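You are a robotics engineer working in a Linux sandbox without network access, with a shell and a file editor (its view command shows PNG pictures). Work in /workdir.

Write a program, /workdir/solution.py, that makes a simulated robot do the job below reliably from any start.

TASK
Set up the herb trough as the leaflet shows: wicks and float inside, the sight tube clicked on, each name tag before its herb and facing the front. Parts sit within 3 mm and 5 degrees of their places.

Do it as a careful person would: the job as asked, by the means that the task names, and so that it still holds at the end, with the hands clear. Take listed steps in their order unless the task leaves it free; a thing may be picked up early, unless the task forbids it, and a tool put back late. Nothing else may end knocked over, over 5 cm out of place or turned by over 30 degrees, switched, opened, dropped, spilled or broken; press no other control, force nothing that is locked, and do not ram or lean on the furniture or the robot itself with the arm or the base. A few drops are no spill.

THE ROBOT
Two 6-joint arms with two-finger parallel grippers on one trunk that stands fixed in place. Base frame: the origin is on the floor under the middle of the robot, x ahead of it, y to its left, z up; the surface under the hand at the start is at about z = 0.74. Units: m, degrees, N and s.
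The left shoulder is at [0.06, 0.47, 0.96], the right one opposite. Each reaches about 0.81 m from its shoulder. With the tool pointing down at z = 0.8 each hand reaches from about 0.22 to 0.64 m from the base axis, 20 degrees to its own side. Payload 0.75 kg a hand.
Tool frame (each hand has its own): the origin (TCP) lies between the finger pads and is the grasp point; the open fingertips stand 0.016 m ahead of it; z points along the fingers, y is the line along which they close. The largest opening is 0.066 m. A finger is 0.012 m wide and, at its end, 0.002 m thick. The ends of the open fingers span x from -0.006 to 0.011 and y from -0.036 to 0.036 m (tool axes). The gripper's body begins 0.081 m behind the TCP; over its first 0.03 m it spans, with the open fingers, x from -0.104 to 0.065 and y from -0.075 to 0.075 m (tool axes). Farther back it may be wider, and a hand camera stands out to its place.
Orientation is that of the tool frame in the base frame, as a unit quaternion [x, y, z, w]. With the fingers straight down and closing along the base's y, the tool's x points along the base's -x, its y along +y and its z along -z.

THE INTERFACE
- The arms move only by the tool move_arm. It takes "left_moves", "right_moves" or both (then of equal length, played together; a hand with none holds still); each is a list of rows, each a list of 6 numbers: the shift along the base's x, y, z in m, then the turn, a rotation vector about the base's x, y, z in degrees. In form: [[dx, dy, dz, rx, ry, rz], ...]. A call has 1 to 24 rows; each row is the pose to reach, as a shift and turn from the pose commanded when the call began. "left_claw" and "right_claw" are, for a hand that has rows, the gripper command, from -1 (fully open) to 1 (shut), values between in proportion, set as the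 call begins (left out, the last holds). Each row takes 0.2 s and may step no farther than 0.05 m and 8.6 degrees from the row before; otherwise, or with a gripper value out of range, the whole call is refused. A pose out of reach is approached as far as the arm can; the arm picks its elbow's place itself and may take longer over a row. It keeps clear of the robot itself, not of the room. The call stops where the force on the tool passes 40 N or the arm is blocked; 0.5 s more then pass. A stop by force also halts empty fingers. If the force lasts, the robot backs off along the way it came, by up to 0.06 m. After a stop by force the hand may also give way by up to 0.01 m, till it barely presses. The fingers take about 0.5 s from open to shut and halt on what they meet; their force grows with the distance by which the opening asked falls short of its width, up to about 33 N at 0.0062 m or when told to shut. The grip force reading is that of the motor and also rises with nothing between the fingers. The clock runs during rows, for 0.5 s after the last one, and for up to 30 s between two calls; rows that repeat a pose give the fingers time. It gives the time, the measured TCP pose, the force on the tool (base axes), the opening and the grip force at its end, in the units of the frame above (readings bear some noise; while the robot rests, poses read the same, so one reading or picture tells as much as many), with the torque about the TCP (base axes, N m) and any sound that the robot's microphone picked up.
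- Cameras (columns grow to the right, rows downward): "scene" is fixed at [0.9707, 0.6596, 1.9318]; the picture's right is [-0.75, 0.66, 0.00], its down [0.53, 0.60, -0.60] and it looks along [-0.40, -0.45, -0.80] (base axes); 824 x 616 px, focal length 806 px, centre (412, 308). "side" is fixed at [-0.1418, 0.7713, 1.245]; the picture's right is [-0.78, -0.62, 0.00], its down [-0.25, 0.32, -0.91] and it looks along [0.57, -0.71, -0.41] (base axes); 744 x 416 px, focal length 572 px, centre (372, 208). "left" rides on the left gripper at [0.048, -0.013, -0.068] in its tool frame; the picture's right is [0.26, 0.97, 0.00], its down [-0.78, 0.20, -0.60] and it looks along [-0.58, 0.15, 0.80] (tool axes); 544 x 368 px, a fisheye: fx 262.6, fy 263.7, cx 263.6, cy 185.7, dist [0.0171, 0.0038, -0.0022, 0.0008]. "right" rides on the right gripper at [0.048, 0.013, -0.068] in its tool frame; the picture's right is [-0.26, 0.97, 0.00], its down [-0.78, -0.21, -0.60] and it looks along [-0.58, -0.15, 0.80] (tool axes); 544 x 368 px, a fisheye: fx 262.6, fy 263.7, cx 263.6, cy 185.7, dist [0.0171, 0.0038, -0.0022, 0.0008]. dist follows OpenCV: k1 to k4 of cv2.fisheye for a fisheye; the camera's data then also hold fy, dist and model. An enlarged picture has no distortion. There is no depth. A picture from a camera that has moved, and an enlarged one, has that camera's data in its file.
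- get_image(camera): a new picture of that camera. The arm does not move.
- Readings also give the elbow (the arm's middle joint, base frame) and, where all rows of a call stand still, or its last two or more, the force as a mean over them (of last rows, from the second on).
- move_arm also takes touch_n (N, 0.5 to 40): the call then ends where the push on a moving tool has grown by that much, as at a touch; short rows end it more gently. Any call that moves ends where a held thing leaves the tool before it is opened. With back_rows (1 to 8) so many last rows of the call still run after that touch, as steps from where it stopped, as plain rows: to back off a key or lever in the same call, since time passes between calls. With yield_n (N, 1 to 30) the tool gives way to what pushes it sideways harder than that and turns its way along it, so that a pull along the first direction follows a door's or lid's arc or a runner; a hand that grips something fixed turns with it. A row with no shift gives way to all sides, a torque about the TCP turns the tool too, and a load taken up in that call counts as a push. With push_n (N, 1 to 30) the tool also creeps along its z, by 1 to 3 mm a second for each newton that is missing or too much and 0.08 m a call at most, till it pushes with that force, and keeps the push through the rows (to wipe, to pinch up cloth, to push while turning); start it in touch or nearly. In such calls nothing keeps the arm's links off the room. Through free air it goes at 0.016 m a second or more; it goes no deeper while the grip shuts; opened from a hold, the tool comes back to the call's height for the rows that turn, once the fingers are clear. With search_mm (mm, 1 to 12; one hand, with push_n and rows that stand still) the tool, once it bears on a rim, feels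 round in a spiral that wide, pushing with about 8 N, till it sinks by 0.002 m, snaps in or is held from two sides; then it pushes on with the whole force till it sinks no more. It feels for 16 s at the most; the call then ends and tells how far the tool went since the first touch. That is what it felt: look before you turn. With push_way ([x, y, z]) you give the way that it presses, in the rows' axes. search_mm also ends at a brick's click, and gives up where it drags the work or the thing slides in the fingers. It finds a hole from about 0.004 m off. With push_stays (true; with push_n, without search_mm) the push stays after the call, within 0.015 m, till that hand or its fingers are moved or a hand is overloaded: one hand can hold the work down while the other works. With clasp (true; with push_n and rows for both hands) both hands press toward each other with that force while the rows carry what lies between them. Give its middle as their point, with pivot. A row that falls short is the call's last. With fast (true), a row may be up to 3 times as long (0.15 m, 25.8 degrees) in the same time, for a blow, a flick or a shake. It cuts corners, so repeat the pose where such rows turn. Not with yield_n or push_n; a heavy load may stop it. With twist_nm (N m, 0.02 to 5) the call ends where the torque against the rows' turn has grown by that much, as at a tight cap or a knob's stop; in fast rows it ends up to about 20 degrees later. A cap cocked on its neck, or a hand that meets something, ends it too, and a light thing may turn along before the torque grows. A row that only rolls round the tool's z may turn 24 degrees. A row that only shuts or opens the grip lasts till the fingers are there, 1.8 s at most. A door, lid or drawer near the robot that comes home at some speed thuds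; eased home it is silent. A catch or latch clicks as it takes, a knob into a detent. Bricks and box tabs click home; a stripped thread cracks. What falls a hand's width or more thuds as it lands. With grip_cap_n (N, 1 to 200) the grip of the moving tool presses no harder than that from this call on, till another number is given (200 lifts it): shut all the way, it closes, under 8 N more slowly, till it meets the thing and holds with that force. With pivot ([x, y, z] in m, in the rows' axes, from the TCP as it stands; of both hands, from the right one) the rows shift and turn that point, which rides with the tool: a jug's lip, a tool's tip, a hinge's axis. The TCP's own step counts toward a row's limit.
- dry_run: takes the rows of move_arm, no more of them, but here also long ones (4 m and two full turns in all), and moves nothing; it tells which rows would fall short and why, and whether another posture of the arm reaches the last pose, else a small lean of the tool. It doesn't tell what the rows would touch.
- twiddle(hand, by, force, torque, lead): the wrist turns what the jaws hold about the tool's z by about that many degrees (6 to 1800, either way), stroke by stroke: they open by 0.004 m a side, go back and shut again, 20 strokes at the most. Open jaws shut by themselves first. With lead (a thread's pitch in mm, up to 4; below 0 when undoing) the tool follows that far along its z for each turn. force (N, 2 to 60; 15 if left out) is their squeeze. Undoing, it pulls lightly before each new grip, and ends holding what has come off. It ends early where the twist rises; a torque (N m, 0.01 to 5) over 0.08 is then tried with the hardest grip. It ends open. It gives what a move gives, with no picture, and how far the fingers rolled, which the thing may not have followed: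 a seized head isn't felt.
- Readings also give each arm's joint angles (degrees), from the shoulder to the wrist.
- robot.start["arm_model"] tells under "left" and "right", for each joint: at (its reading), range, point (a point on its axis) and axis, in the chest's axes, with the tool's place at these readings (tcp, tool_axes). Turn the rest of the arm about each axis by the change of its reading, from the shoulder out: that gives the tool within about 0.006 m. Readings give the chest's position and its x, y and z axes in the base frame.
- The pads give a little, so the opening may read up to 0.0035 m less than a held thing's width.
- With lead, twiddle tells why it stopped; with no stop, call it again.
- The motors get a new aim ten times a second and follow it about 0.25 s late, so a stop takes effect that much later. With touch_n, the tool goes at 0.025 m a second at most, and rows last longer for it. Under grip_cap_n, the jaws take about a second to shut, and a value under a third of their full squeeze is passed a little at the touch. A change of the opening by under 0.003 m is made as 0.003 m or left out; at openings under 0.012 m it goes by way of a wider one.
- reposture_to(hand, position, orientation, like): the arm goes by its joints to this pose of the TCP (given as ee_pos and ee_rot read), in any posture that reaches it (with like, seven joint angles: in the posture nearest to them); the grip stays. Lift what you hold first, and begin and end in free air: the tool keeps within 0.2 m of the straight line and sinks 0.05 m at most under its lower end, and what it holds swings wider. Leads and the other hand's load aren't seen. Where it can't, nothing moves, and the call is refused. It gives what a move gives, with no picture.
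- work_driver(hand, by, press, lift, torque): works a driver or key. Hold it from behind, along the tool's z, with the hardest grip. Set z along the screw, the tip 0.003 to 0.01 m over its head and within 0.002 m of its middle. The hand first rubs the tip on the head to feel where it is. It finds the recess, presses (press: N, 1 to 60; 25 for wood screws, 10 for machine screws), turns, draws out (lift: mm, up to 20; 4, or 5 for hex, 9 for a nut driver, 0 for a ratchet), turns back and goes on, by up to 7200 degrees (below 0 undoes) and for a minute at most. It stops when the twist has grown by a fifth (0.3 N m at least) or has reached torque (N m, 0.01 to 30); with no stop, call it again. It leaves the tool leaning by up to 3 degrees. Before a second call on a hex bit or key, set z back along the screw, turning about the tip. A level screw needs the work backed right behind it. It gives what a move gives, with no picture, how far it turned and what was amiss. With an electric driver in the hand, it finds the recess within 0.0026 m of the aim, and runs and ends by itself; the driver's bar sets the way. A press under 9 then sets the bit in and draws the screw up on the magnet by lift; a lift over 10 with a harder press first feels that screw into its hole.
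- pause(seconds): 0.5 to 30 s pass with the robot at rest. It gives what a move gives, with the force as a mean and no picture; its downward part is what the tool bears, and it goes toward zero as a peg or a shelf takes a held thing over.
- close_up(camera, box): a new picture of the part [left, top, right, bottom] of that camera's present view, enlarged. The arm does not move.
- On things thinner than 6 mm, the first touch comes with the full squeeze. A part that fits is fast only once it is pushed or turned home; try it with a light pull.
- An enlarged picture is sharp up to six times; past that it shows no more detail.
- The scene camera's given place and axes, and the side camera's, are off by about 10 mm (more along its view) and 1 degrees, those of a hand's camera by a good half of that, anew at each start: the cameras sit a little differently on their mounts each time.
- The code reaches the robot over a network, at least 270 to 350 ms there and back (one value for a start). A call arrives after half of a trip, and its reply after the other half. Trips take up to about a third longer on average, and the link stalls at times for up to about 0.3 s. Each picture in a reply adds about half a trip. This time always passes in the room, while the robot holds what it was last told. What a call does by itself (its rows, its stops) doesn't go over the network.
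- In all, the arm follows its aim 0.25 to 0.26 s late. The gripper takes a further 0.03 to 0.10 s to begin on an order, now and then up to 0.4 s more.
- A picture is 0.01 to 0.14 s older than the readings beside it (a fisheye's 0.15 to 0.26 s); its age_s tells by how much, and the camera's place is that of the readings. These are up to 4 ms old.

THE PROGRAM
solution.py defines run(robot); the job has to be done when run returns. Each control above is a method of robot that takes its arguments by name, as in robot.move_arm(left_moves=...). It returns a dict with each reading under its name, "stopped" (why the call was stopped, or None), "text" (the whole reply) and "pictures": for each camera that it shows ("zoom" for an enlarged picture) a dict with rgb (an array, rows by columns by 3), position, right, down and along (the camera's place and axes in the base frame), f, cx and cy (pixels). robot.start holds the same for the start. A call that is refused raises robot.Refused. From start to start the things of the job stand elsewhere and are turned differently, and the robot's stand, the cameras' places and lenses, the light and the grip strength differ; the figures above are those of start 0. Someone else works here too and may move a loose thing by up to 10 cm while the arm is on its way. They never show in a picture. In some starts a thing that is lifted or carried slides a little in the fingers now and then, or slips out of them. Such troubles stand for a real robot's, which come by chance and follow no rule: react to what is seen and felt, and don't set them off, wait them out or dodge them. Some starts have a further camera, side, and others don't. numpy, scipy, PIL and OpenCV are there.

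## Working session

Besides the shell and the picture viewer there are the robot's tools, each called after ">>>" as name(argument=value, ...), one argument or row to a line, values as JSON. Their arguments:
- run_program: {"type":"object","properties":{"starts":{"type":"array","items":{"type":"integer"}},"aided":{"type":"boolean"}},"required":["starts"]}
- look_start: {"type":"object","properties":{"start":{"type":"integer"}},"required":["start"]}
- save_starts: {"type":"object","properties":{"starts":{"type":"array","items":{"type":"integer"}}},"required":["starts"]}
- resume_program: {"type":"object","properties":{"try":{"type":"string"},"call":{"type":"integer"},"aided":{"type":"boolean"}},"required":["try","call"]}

Start 0 reads:
time_s: 0.0
left_ee_pos: [0.3442, 0.0777, 1.0321]
left_ee_rot: [0.002, 1.0, 0.01, -0.007]
left_contact_force: [1.1, -0.2, -0.5]
left_moment: [-0.02, 0.02, 0.0]
left_finger_gap: 0.066
left_grip_force: 0.0
left_joint angles: [54.1, 27.5, 0.0, 56.1, 0.0, 97.8, 53.8]
left_elbow: [0.1719, 0.3149, 1.1991]
right_ee_pos: [0.3468, -0.2332, 1.0825]
right_ee_rot: [-0.002, 1.0, -0.005, -0.008]
right_contact_force: [0.5, -0.3, 0.7]
right_moment: [-0.06, 0.01, 0.02]
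right_finger_gap: 0.066
right_grip_force: 0.1
right_joint angles: [39.5, 3.3, 0.0, 81.7, 0.2, 96.1, 39.3]
right_elbow: [0.119, -0.421, 1.2557]
chest position: [-0.0, -0.0001, 0.96]
chest axes: [[1.0, 0.0004, 0.0], [-0.0004, 1.0, 0.0], [0.0, 0.0, 1.0]]
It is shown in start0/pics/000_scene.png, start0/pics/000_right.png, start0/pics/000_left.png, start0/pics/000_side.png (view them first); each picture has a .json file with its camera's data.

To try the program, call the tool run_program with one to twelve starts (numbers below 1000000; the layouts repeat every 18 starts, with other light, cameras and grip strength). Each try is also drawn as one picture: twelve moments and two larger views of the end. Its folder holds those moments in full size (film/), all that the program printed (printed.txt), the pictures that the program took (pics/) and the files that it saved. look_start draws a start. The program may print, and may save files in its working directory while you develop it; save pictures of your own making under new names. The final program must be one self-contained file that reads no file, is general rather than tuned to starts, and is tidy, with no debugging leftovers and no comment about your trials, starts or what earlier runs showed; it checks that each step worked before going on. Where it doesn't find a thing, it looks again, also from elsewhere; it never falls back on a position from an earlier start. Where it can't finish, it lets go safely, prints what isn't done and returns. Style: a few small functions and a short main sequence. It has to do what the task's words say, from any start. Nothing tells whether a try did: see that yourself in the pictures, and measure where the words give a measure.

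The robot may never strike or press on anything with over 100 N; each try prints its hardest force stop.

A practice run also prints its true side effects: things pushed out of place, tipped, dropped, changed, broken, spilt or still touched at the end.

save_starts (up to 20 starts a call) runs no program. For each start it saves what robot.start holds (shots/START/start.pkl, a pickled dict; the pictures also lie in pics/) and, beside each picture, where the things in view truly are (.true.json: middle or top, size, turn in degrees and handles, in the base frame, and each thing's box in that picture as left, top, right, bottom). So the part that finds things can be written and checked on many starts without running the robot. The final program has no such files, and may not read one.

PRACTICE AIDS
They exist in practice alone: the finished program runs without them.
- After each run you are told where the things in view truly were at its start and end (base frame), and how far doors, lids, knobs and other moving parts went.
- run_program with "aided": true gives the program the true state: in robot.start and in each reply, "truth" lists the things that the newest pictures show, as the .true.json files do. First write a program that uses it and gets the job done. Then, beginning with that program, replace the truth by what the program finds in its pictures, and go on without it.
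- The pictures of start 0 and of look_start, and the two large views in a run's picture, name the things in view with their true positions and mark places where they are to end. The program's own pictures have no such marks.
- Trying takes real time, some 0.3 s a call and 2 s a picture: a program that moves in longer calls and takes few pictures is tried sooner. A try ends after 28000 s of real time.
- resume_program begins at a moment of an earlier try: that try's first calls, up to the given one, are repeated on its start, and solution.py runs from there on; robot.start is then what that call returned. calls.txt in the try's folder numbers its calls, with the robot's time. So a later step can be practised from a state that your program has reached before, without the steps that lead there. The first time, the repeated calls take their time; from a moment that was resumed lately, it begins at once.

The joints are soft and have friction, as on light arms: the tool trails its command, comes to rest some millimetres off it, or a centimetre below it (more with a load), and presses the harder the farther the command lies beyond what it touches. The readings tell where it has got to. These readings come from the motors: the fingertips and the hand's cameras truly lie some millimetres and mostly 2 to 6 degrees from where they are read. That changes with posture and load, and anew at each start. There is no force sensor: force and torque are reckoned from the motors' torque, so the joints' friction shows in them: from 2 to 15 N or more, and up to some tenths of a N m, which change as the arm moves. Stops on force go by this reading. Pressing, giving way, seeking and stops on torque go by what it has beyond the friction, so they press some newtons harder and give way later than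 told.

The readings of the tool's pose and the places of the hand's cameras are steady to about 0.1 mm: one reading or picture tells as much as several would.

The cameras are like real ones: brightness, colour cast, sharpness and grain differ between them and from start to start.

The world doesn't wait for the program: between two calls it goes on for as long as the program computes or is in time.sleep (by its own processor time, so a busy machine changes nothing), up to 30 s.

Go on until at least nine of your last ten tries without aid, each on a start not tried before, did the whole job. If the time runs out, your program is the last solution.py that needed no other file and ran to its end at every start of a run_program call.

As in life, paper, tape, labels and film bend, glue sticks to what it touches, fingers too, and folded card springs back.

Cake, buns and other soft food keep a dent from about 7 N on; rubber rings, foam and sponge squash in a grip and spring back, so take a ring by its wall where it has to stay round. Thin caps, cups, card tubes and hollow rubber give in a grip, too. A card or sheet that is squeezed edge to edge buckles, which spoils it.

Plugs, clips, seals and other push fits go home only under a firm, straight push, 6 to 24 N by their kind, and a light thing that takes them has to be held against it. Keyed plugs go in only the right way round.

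```bash
cd /workdir; ls -laR . | head -50; cat start0/pics/*.json; nproc; free -g; python3 -c "import cv2, scipy, numpy; print(cv2.__version__, scipy.__version__, numpy.__version__)"
```

```text
.:
total 16
drwxr-xr-x  4 agent agent 4096 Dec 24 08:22 .
drwxr-xr-x 22 root  root  4096 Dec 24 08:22 ..
drwxr-xr-x  2 agent agent 4096 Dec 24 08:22 pics
drwxr-xr-x  3 agent agent 4096 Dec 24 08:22 start0

./pics:
total 8
drwxr-xr-x 2 agent agent 4096 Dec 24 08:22 .
drwxr-xr-x 4 agent agent 4096 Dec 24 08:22 ..

./start0:
total 12
drwxr-xr-x 3 agent agent 4096 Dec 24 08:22 .
drwxr-xr-x 4 agent agent 4096 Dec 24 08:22 ..
drwxr-xr-x 2 agent agent 4096 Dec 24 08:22 pics

./start0/pics:
total 1976
drwxr-xr-x 2 agent agent   4096 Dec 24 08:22 .
drwxr-xr-x 3 agent agent   4096 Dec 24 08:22 ..
-rw-r--r-- 1 agent agent    272 Jan  1  1970 000_left.json
-rw-r--r-- 1 agent agent 302034 Jan  1  1970 000_left.png
-rw-r--r-- 1 agent agent    276 Jan  1  1970 000_right.json
-rw-r--r-- 1 agent agent 315990 Jan  1  1970 000_right.png
-rw-r--r-- 1 agent agent    198 Jan  1  1970 000_scene.json
-rw-r--r-- 1 agent agent 872047 Jan  1  1970 000_scene.png
-rw-r--r-- 1 agent agent    199 Jan  1  1970 000_side.json
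-rw-r--r-- 1 agent agent 503557 Jan  1  1970 000_side.png
{"position": [0.2982, 0.0636, 1.1003], "right": [-0.2525, 0.9673, 0.0221], "down": [0.7844, 0.1913, 0.59], "along": [0.5665, 0.1663, -0.8071], "f": 262.6, "cx": 263.6, "cy": 185.7, "fy": 263.7, "dist": [0.0171, 0.0038, -0.0022, 0.0008], "model": "fisheye", "age_s": 0.206}{"position": [0.3007, -0.2199, 1.151], "right": [0.2524, 0.9675, -0.0145], "down": [0.7856, -0.1961, 0.5868], "along": [0.5648, -0.1595, -0.8096], "f": 262.6, "cx": 263.6, "cy": 185.7, "fy": 263.7, "dist": [0.0171, 0.0038, -0.0022, 0.0008], "model": "fisheye", "age_s": 0.172}{"position": [0.9707, 0.6596, 1.9318], "right": [-0.7478, 0.6639, 0.0], "down": [0.5324, 0.5997, -0.5974], "along": [-0.3966, -0.4468, -0.8019], "f": 806.2, "cx": 412.0, "cy": 308.0, "age_s": 0.041}{"position": [-0.1418, 0.7713, 1.245], "right": [-0.7812, -0.6242, 0.0], "down": [-0.2539, 0.3178, -0.9135], "along": [0.5703, -0.7137, -0.4068], "f": 571.5, "cx": 372.0, "cy": 208.0, "age_s": 0.044}2
               total        used        free      shared  buff/cache   available
Mem:               3           0           3           0           0           3
Swap:              0           0           0
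4.12.0 1.16.1 2.3.5
```

View /workdir/start0/pics/000_scene.png

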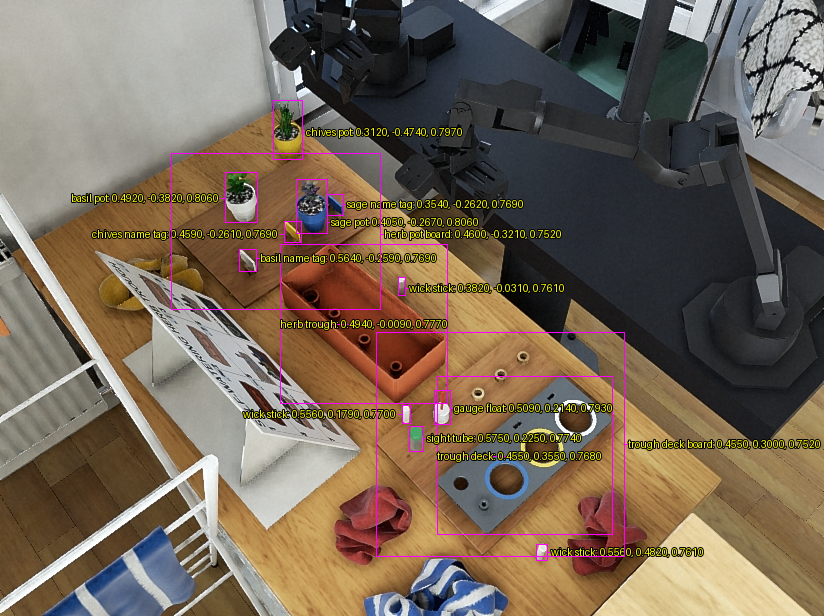

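View /workdir/start0/pics/000_right.png

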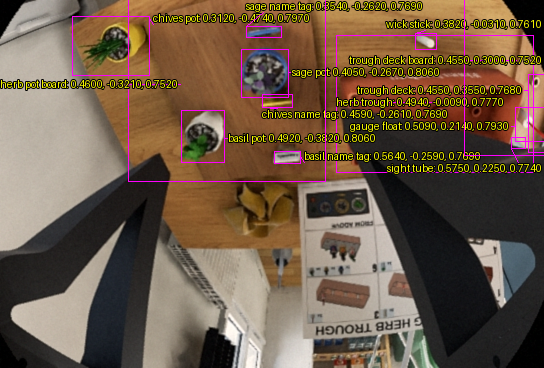

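View /workdir/start0/pics/000_left.png

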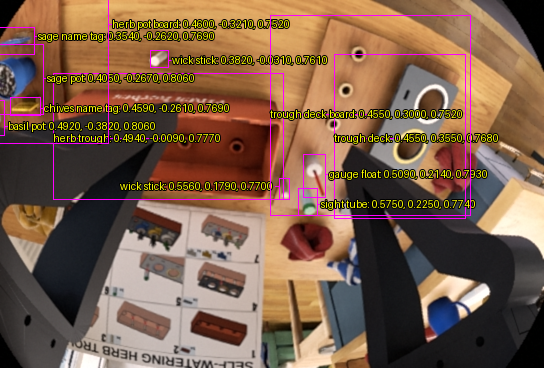

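View /workdir/start0/pics/000_side.png

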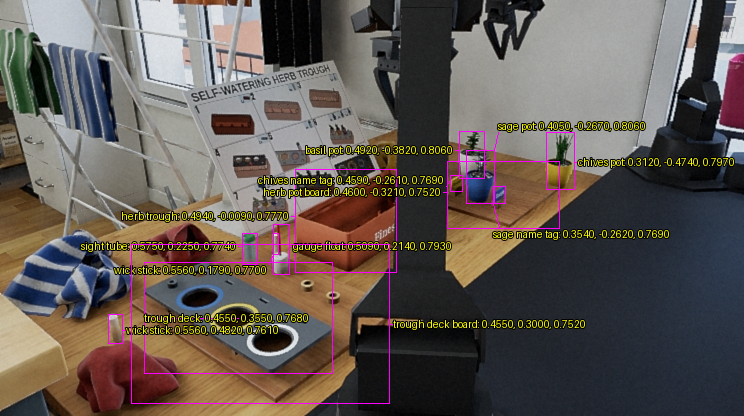

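>>> save_starts(
  starts=[0,1,2,3,4,5,6,7,8,9,10,11,12,13,14,15,16,17],
)

```text
shots/0: start.pkl, pics/000_scene.true.json, pics/000_right.true.json, pics/000_left.true.json, pics/000_side.true.json
shots/1: start.pkl, pics/000_scene.true.json, pics/000_right.true.json, pics/000_left.true.json, pics/000_side.true.json
shots/2: start.pkl, pics/000_scene.true.json, pics/000_right.true.json, pics/000_left.true.json, pics/000_side.true.json
shots/3: start.pkl, pics/000_scene.true.json, pics/000_right.true.json, pics/000_left.true.json, pics/000_side.true.json
shots/4: start.pkl, pics/000_scene.true.json, pics/000_right.true.json, pics/000_left.true.json, pics/000_side.true.json
shots/5: start.pkl, pics/000_scene.true.json, pics/000_right.true.json, pics/000_left.true.json, pics/000_side.true.json
shots/6: start.pkl, pics/000_scene.true.json, pics/000_right.true.json, pics/000_left.true.json, pics/000_side.true.json
shots/7: start.pkl, pics/000_scene.true.json, pics/000_right.true.json, pics/000_left.true.json, pics/000_side.true.json
shots/8: start.pkl, pics/000_scene.true.json, pics/000_right.true.json, pics/000_left.true.json, pics/000_side.true.json
shots/9: start.pkl, pics/000_scene.true.json, pics/000_right.true.json, pics/000_left.true.json, pics/000_side.true.json
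shots/10: start.pkl, pics/000_scene.true.json, pics/000_right.true.json, pics/000_left.true.json, pics/000_side.true.json
shots/11: start.pkl, pics/000_scene.true.json, pics/000_right.true.json, pics/000_left.true.json, pics/000_side.true.json
shots/12: start.pkl, pics/000_scene.true.json, pics/000_right.true.json, pics/000_left.true.json, pics/000_side.true.json
shots/13: start.pkl, pics/000_scene.true.json, pics/000_right.true.json, pics/000_left.true.json, pics/000_side.true.json
shots/14: start.pkl, pics/000_scene.true.json, pics/000_right.true.json, pics/000_left.true.json, pics/000_side.true.json
shots/15: start.pkl, pics/000_scene.true.json, pics/000_right.true.json, pics/000_left.true.json, pics/000_side.true.json
shots/16: start.pkl, pics/000_scene.true.json, pics/000_right.true.json, pics/000_left.true.json, pics/000_side.true.json
shots/17: start.pkl, pics/000_scene.true.json, pics/000_right.true.json, pics/000_left.true.json, pics/000_side.true.json
```

```bash
cd /workdir; ls -R shots | head -40; cat shots/0/pics/*scene.true.json; python3 -c "
import pickle
d=pickle.load(open('shots/0/start.pkl','rb'))
for k,v in d.items():
    if k!='pictures': print(k,':',v)
for k,v in d['pictures'].items(): print(k,{a:(b if a!='rgb' else b.shape) for a,b in v.items()})
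"
```

```text
shots:
0
1
10
11
12
13
14
15
16
17
2
3
4
5
6
7
8
9

shots/0:
pics
start.pkl

shots/0/pics:
000_left.json
000_left.png
000_left.true.json
000_right.json
000_right.png
000_right.true.json
000_scene.json
000_scene.png
000_scene.true.json
000_side.json
000_side.png
000_side.true.json

shots/1:
pics
{"time_s": 0.0, "things": [{"name": "herb trough", "centre": [0.494, -0.009, 0.777], "size": [0.3, 0.124, 0.075], "yaw": -87.0, "tilt": 0, "foot_top_z": [0.74, 0.815], "box": [280, 244, 447, 403]}, {"name": "trough deck", "centre": [0.455, 0.355, 0.768], "size": [0.29, 0.114, 0.023], "yaw": 0.0, "tilt": 0, "foot_top_z": [0.757, 0.78], "box": [437, 376, 612, 534]}, {"name": "basil pot", "centre": [0.492, -0.382, 0.806], "size": [0.058, 0.058, 0.114], "yaw": -18.0, "tilt": 0, "foot_top_z": [0.749, 0.863], "box": [225, 172, 257, 222]}, {"name": "basil name tag", "centre": [0.564, -0.259, 0.769], "size": [0.044, 0.004, 0.037], "yaw": -89.0, "tilt": 0, "foot_top_z": [0.751, 0.788], "box": [239, 249, 256, 271]}, {"name": "wick stick", "centre": [0.382, -0.031, 0.761], "size": [0.012, 0.012, 0.041], "yaw": 120.0, "tilt": 0, "foot_top_z": [0.74, 0.781], "box": [398, 277, 405, 295]}, {"name": "chives pot", "centre": [0.312, -0.474, 0.797], "size": [0.058, 0.058, 0.114], "yaw": -28.0, "tilt": 0, "foot_top_z": [0.74, 0.854], "box": [273, 100, 302, 159]}, {"name": "chives name tag", "centre": [0.459, -0.261, 0.769], "size": [0.044, 0.004, 0.037], "yaw": -89.0, "tilt": 0, "foot_top_z": [0.751, 0.788], "box": [284, 221, 301, 242]}, {"name": "wick stick", "centre": [0.556, 0.482, 0.761], "size": [0.012, 0.012, 0.041], "yaw": 31.0, "tilt": 0, "foot_top_z": [0.74, 0.781], "box": [536, 544, 547, 560]}, {"name": "sage pot", "centre": [0.405, -0.267, 0.806], "size": [0.058, 0.058, 0.114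], "yaw": 90.0, "tilt": 0, "foot_top_z": [0.749, 0.863], "box": [296, 179, 327, 233]}, {"name": "sage name tag", "centre": [0.354, -0.262, 0.769], "size": [0.044, 0.004, 0.037], "yaw": -89.0, "tilt": 0, "foot_top_z": [0.751, 0.788], "box": [327, 194, 343, 215]}, {"name": "wick stick", "centre": [0.556, 0.179, 0.77], "size": [0.012, 0.012, 0.041], "yaw": 42.0, "tilt": 0, "foot_top_z": [0.749, 0.79], "box": [402, 405, 410, 423]}, {"name": "gauge float", "centre": [0.509, 0.214, 0.793], "size": [0.026, 0.026, 0.088], "yaw": -15.0, "tilt": 0, "foot_top_z": [0.749, 0.837], "box": [434, 390, 450, 424]}, {"name": "sight tube", "centre": [0.575, 0.225, 0.774], "size": [0.022, 0.022, 0.05], "yaw": 90.0, "tilt": 0, "foot_top_z": [0.749, 0.799], "box": [409, 426, 423, 451]}, {"name": "herb pot board", "centre": [0.46, -0.321, 0.752], "size": [0.25, 0.33, 0.024], "yaw": -89.0, "tilt": 0, "foot_top_z": [0.74, 0.764], "box": [171, 153, 380, 309]}, {"name": "trough deck board", "centre": [0.455, 0.3, 0.752], "size": [0.25, 0.33, 0.025], "yaw": -90.0, "tilt": 0, "foot_top_z": [0.74, 0.765], "box": [376, 332, 624, 556]}]}stopped : None
text : time_s: 0.0
left_ee_pos: [0.3442, 0.0777, 1.0321]
left_ee_rot: [0.002, 1.0, 0.01, -0.007]
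left_contact_force: [1.1, -0.2, -0.5]
left_moment: [-0.02, 0.02, 0.0]
left_finger_gap: 0.066
left_grip_force: 0.0
left_joint angles: [54.1, 27.5, 0.0, 56.1, 0.0, 97.8, 53.8]
left_elbow: [0.1719, 0.3149, 1.1991]
right_ee_pos: [0.3468, -0.2332, 1.0825]
right_ee_rot: [-0.002, 1.0, -0.005, -0.008]
right_contact_force: [0.5, -0.3, 0.7]
right_moment: [-0.06, 0.01, 0.02]
right_finger_gap: 0.066
right_grip_force: 0.1
right_joint angles: [39.5, 3.3, 0.0, 81.7, 0.2, 96.1, 39.3]
right_elbow: [0.119, -0.421, 1.2557]
chest position: [-0.0, -0.0001, 0.96]
chest axes: [[1.0, 0.0004, 0.0], [-0.0004, 1.0, 0.0], [0.0, 0.0, 1.0]]
time_s : 0.0
left_ee_pos : [0.3442, 0.0777, 1.0321]
left_ee_rot : [0.002, 1.0, 0.01, -0.007]
left_contact_force : [1.1, -0.2, -0.5]
left_moment : [-0.02, 0.02, 0.0]
left_finger_gap : 0.066
left_grip_force : 0.0
left_joint angles : [54.1, 27.5, 0.0, 56.1, 0.0, 97.8, 53.8]
left_elbow : [0.1719, 0.3149, 1.1991]
right_ee_pos : [0.3468, -0.2332, 1.0825]
right_ee_rot : [-0.002, 1.0, -0.005, -0.008]
right_contact_force : [0.5, -0.3, 0.7]
right_moment : [-0.06, 0.01, 0.02]
right_finger_gap : 0.066
right_grip_force : 0.1
right_joint angles : [39.5, 3.3, 0.0, 81.7, 0.2, 96.1, 39.3]
right_elbow : [0.119, -0.421, 1.2557]
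chest position : [-0.0, -0.0001, 0.96]
chest axes : [[1.0, 0.0004, 0.0], [-0.0004, 1.0, 0.0], [0.0, 0.0, 1.0]]
arm_model : {'left': {'at': [54.08, 27.51, 0.0, 56.15, 0.03, 97.75, 53.78], 'range': [[-175.0, 175.0], [-104.0, 70.0], [0.0, 0.0], [2.0, 178.0], [-175.0, 175.0], [-105.0, 126.0], [-175.0, 175.0]], 'point': [[0.06, 0.47, -0.0481], [0.06, 0.47, 0.0], [0.06, 0.47, 0.0], [0.1723, 0.315, 0.2386], [0.2889, 0.154, 0.2607], [0.3472, 0.0735, 0.2717], [0.3456, 0.0756, 0.167]], 'axis': [[0.0, 0.0, -1.0], [0.8099, 0.5866, 0.0], [0.0, 0.0, 0.0], [0.8099, 0.5866, 0.0], [-0.583, 0.8049, -0.1104], [0.8099, 0.5866, -0.0005], [0.0148, -0.0197, 0.9997]], 'slides': [False, False, False, False, False, False, False], 'tcp': [0.3443, 0.0775, 0.072], 'tool_axes': [[-0.9999, 0.0044, 0.0141], [0.0047, 0.9998, 0.0196], [-0.014, 0.0197, -0.9997]]}, 'right': {'at': [39.49, 3.32, 0.0, 81.68, 0.16, 96.14, 39.32], 'range': [[-175.0, 175.0], [-104.0, 70.0], [0.0, 0.0], [2.0, 178.0], [-175.0, 175.0], [-105.0, 126.0], [-175.0, 175.0]], 'point': [[0.06, -0.47, -0.048], [0.06, -0.47, 0.0], [0.06, -0.47, 0.0], [0.1193, -0.4211, 0.296], [0.2731, -0.2945, 0.3135], [0.3499, -0.2311, 0.3222], [0.3481, -0.2322, 0.2175]], 'axis': [[0.0, 0.0, 1.0], [-0.6359, 0.7718, 0.0], [0.0, 0.0, 0.0], [-0.6359, 0.7718, 0.0], [0.7688, 0.6335, 0.0872], [-0.6361, 0.7716, 0.0028], [-0.0171, -0.0104, -0.9998]], 'slides': [False, False, False, False, False, False, False], 'tcp': [0.3466, -0.2332, 0.1225], 'tool_axes': [[-0.9999, -0.0024, 0.0163], [-0.0025, 0.9999, -0.0104], [-0.0163, -0.0104, -0.9998]]}}
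scene {'position': array([0.9707, 0.6596, 1.9318]), 'right': array([-0.7478,  0.6639,  0.    ]), 'down': array([ 0.5324,  0.5997, -0.5974]), 'along': array([-0.3966, -0.4468, -0.8019]), 'f': 806.2, 'cx': 412.0, 'cy': 308.0, 'age_s': 0.041, 'rgb': (616, 824, 3)}
right {'position': array([ 0.3007, -0.2199,  1.151 ]), 'right': array([ 0.2524,  0.9675, -0.0145]), 'down': array([ 0.7856, -0.1961,  0.5868]), 'along': array([ 0.5648, -0.1595, -0.8096]), 'f': 262.6, 'cx': 263.6, 'cy': 185.7, 'fy': 263.7, 'dist': array([ 0.0171,  0.0038, -0.0022,  0.0008]), 'model': 'fisheye', 'age_s': 0.172, 'rgb': (368, 544, 3)}
left {'position': array([0.2982, 0.0636, 1.1003]), 'right': array([-0.2525,  0.9673,  0.0221]), 'down': array([0.7844, 0.1913, 0.59  ]), 'along': array([ 0.5665,  0.1663, -0.8071]), 'f': 262.6, 'cx': 263.6, 'cy': 185.7, 'fy': 263.7, 'dist': array([ 0.0171,  0.0038, -0.0022,  0.0008]), 'model': 'fisheye', 'age_s': 0.206, 'rgb': (368, 544, 3)}
side {'position': array([-0.1418,  0.7713,  1.245 ]), 'right': array([-0.7812, -0.6242,  0.    ]), 'down': array([-0.2539,  0.3178, -0.9135]), 'along': array([ 0.5703, -0.7137, -0.4068]), 'f': 571.5, 'cx': 372.0, 'cy': 208.0, 'age_s': 0.044, 'rgb': (416, 744, 3)}
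```

```bash
cd /workdir; python3 -c "
import json,pickle,numpy as np
for s in range(18):
    d=pickle.load(open(f'shots/{s}/start.pkl','rb'))
    print('=== start',s, d['left_ee_pos'], d['right_ee_pos'], d['chest position'], {k:(np.round(v['position'],2).tolist(),v['f'],v['rgb'].shape[:2]) for k,v in d['pictures'].items()})
    print('   ',d['arm_model']['left']['point'][1],d['arm_model']['right']['point'][1])
    t=json.load(open(f'shots/{s}/pics/000_scene.true.json'))
    for x in t['things']: print('   ',x['name'].ljust(18),x['centre'],x['size'],x['yaw'],x['tilt'],x['foot_top_z'], [k for k in x if k not in('name','centre','size','yaw','tilt','foot_top_z','box')])
" > /tmp/all.txt; head -110 /tmp/all.txt
```

```text
=== start 0 [0.3442, 0.0777, 1.0321] [0.3468, -0.2332, 1.0825] [-0.0, -0.0001, 0.96] {'scene': ([0.97, 0.66, 1.93], 806.2, (616, 824)), 'right': ([0.3, -0.22, 1.15], 262.6, (368, 544)), 'left': ([0.3, 0.06, 1.1], 262.6, (368, 544)), 'side': ([-0.14, 0.77, 1.25], 571.5, (416, 744))}
    [0.06, 0.47, 0.0] [0.06, -0.47, 0.0]
    herb trough        [0.494, -0.009, 0.777] [0.3, 0.124, 0.075] -87.0 0 [0.74, 0.815] []
    trough deck        [0.455, 0.355, 0.768] [0.29, 0.114, 0.023] 0.0 0 [0.757, 0.78] []
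    basil pot          [0.492, -0.382, 0.806] [0.058, 0.058, 0.114] -18.0 0 [0.749, 0.863] []
    basil name tag     [0.564, -0.259, 0.769] [0.044, 0.004, 0.037] -89.0 0 [0.751, 0.788] []
    wick stick         [0.382, -0.031, 0.761] [0.012, 0.012, 0.041] 120.0 0 [0.74, 0.781] []
    chives pot         [0.312, -0.474, 0.797] [0.058, 0.058, 0.114] -28.0 0 [0.74, 0.854] []
    chives name tag    [0.459, -0.261, 0.769] [0.044, 0.004, 0.037] -89.0 0 [0.751, 0.788] []
    wick stick         [0.556, 0.482, 0.761] [0.012, 0.012, 0.041] 31.0 0 [0.74, 0.781] []
    sage pot           [0.405, -0.267, 0.806] [0.058, 0.058, 0.114] 90.0 0 [0.749, 0.863] []
    sage name tag      [0.354, -0.262, 0.769] [0.044, 0.004, 0.037] -89.0 0 [0.751, 0.788] []
    wick stick         [0.556, 0.179, 0.77] [0.012, 0.012, 0.041] 42.0 0 [0.749, 0.79] []
    gauge float        [0.509, 0.214, 0.793] [0.026, 0.026, 0.088] -15.0 0 [0.749, 0.837] []
    sight tube         [0.575, 0.225, 0.774] [0.022, 0.022, 0.05] 90.0 0 [0.749, 0.799] []
    herb pot board     [0.46, -0.321, 0.752] [0.25, 0.33, 0.024] -89.0 0 [0.74, 0.764] []
    trough deck board  [0.455, 0.3, 0.752] [0.25, 0.33, 0.025] -90.0 0 [0.74, 0.765] []
=== start 1 [0.3466, 0.0679, 1.0148] [0.4259, -0.326, 1.0355] [-0.0001, -0.0, 0.96] {'scene': ([0.82, 0.37, 1.64], 644.9, (616, 824)), 'right': ([0.38, -0.31, 1.1], 262.6, (368, 544)), 'left': ([0.3, 0.05, 1.08], 262.6, (368, 544)), 'side': ([0.16, -0.02, 1.87], 571.5, (416, 744))}
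    [0.06, 0.47, 0.0] [0.06, -0.47, 0.0]
    herb trough        [0.443, -0.023, 0.777] [0.3, 0.124, 0.075] -88.0 0 [0.74, 0.815] []
    trough deck        [0.423, 0.386, 0.768] [0.29, 0.114, 0.023] 7.0 0 [0.757, 0.78] []
    basil pot          [0.484, -0.477, 0.797] [0.058, 0.058, 0.114] 83.0 0 [0.74, 0.854] []
    basil name tag     [0.51, -0.26, 0.769] [0.044, 0.004, 0.037] -90.0 0 [0.751, 0.788] []
    wick stick         [0.346, 0.103, 0.761] [0.012, 0.012, 0.041] 147.0 0 [0.74, 0.781] []
    chives pot         [0.324, -0.124, 0.797] [0.058, 0.058, 0.114] -17.0 0 [0.74, 0.854] []
    chives name tag    [0.405, -0.26, 0.769] [0.044, 0.004, 0.037] -90.0 0 [0.751, 0.788] []
    wick stick         [0.355, 0.166, 0.746] [0.012, 0.012, 0.041] -7.0 90 [0.738, 0.753] []
    sage pot           [0.371, -0.485, 0.797] [0.058, 0.058, 0.114] -162.0 0 [0.74, 0.854] []
    sage name tag      [0.3, -0.26, 0.769] [0.044, 0.004, 0.037] -90.0 0 [0.751, 0.788] []
    wick stick         [0.308, 0.279, 0.77] [0.012, 0.012, 0.041] 18.0 0 [0.749, 0.79] []
    gauge float        [0.468, 0.239, 0.793] [0.026, 0.026, 0.088] 91.0 0 [0.749, 0.837] []
    sight tube         [0.547, 0.233, 0.774] [0.022, 0.022, 0.05] 145.0 0 [0.749, 0.799] []
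    herb pot board     [0.405, -0.32, 0.752] [0.25, 0.33, 0.024] -90.0 0 [0.74, 0.764] []Traceback (most recent call last):
  File "<string>", line 8, in <module>
    for x in t['things']: print('   ',x['name'].ljust(18),x['centre'],x['size'],x['yaw'],x['tilt'],x['foot_top_z'], [k for k in x if k not in('name','centre','size','yaw','tilt','foot_top_z','box')])
                                                                      ~^^^^^^^^
KeyError: 'size'
```

```bash
cd /workdir; mkdir -p v; python3 -c "
import pickle,numpy as np,cv2
from PIL import Image
for k in range(2):
  ims=[]
  for s in range(9*k,9*k+9):
    d=pickle.load(open(f'shots/{s}/start.pkl','rb'))
    ims.append(cv2.resize(d['pictures']['scene']['rgb'],(618,462),interpolation=cv2.INTER_AREA))
  Image.fromarray(np.vstack([np.hstack(ims[i*3:i*3+3]) for i in range(3)])).save(f'v/m{k}.png')
"
```

```text
(no output)
```

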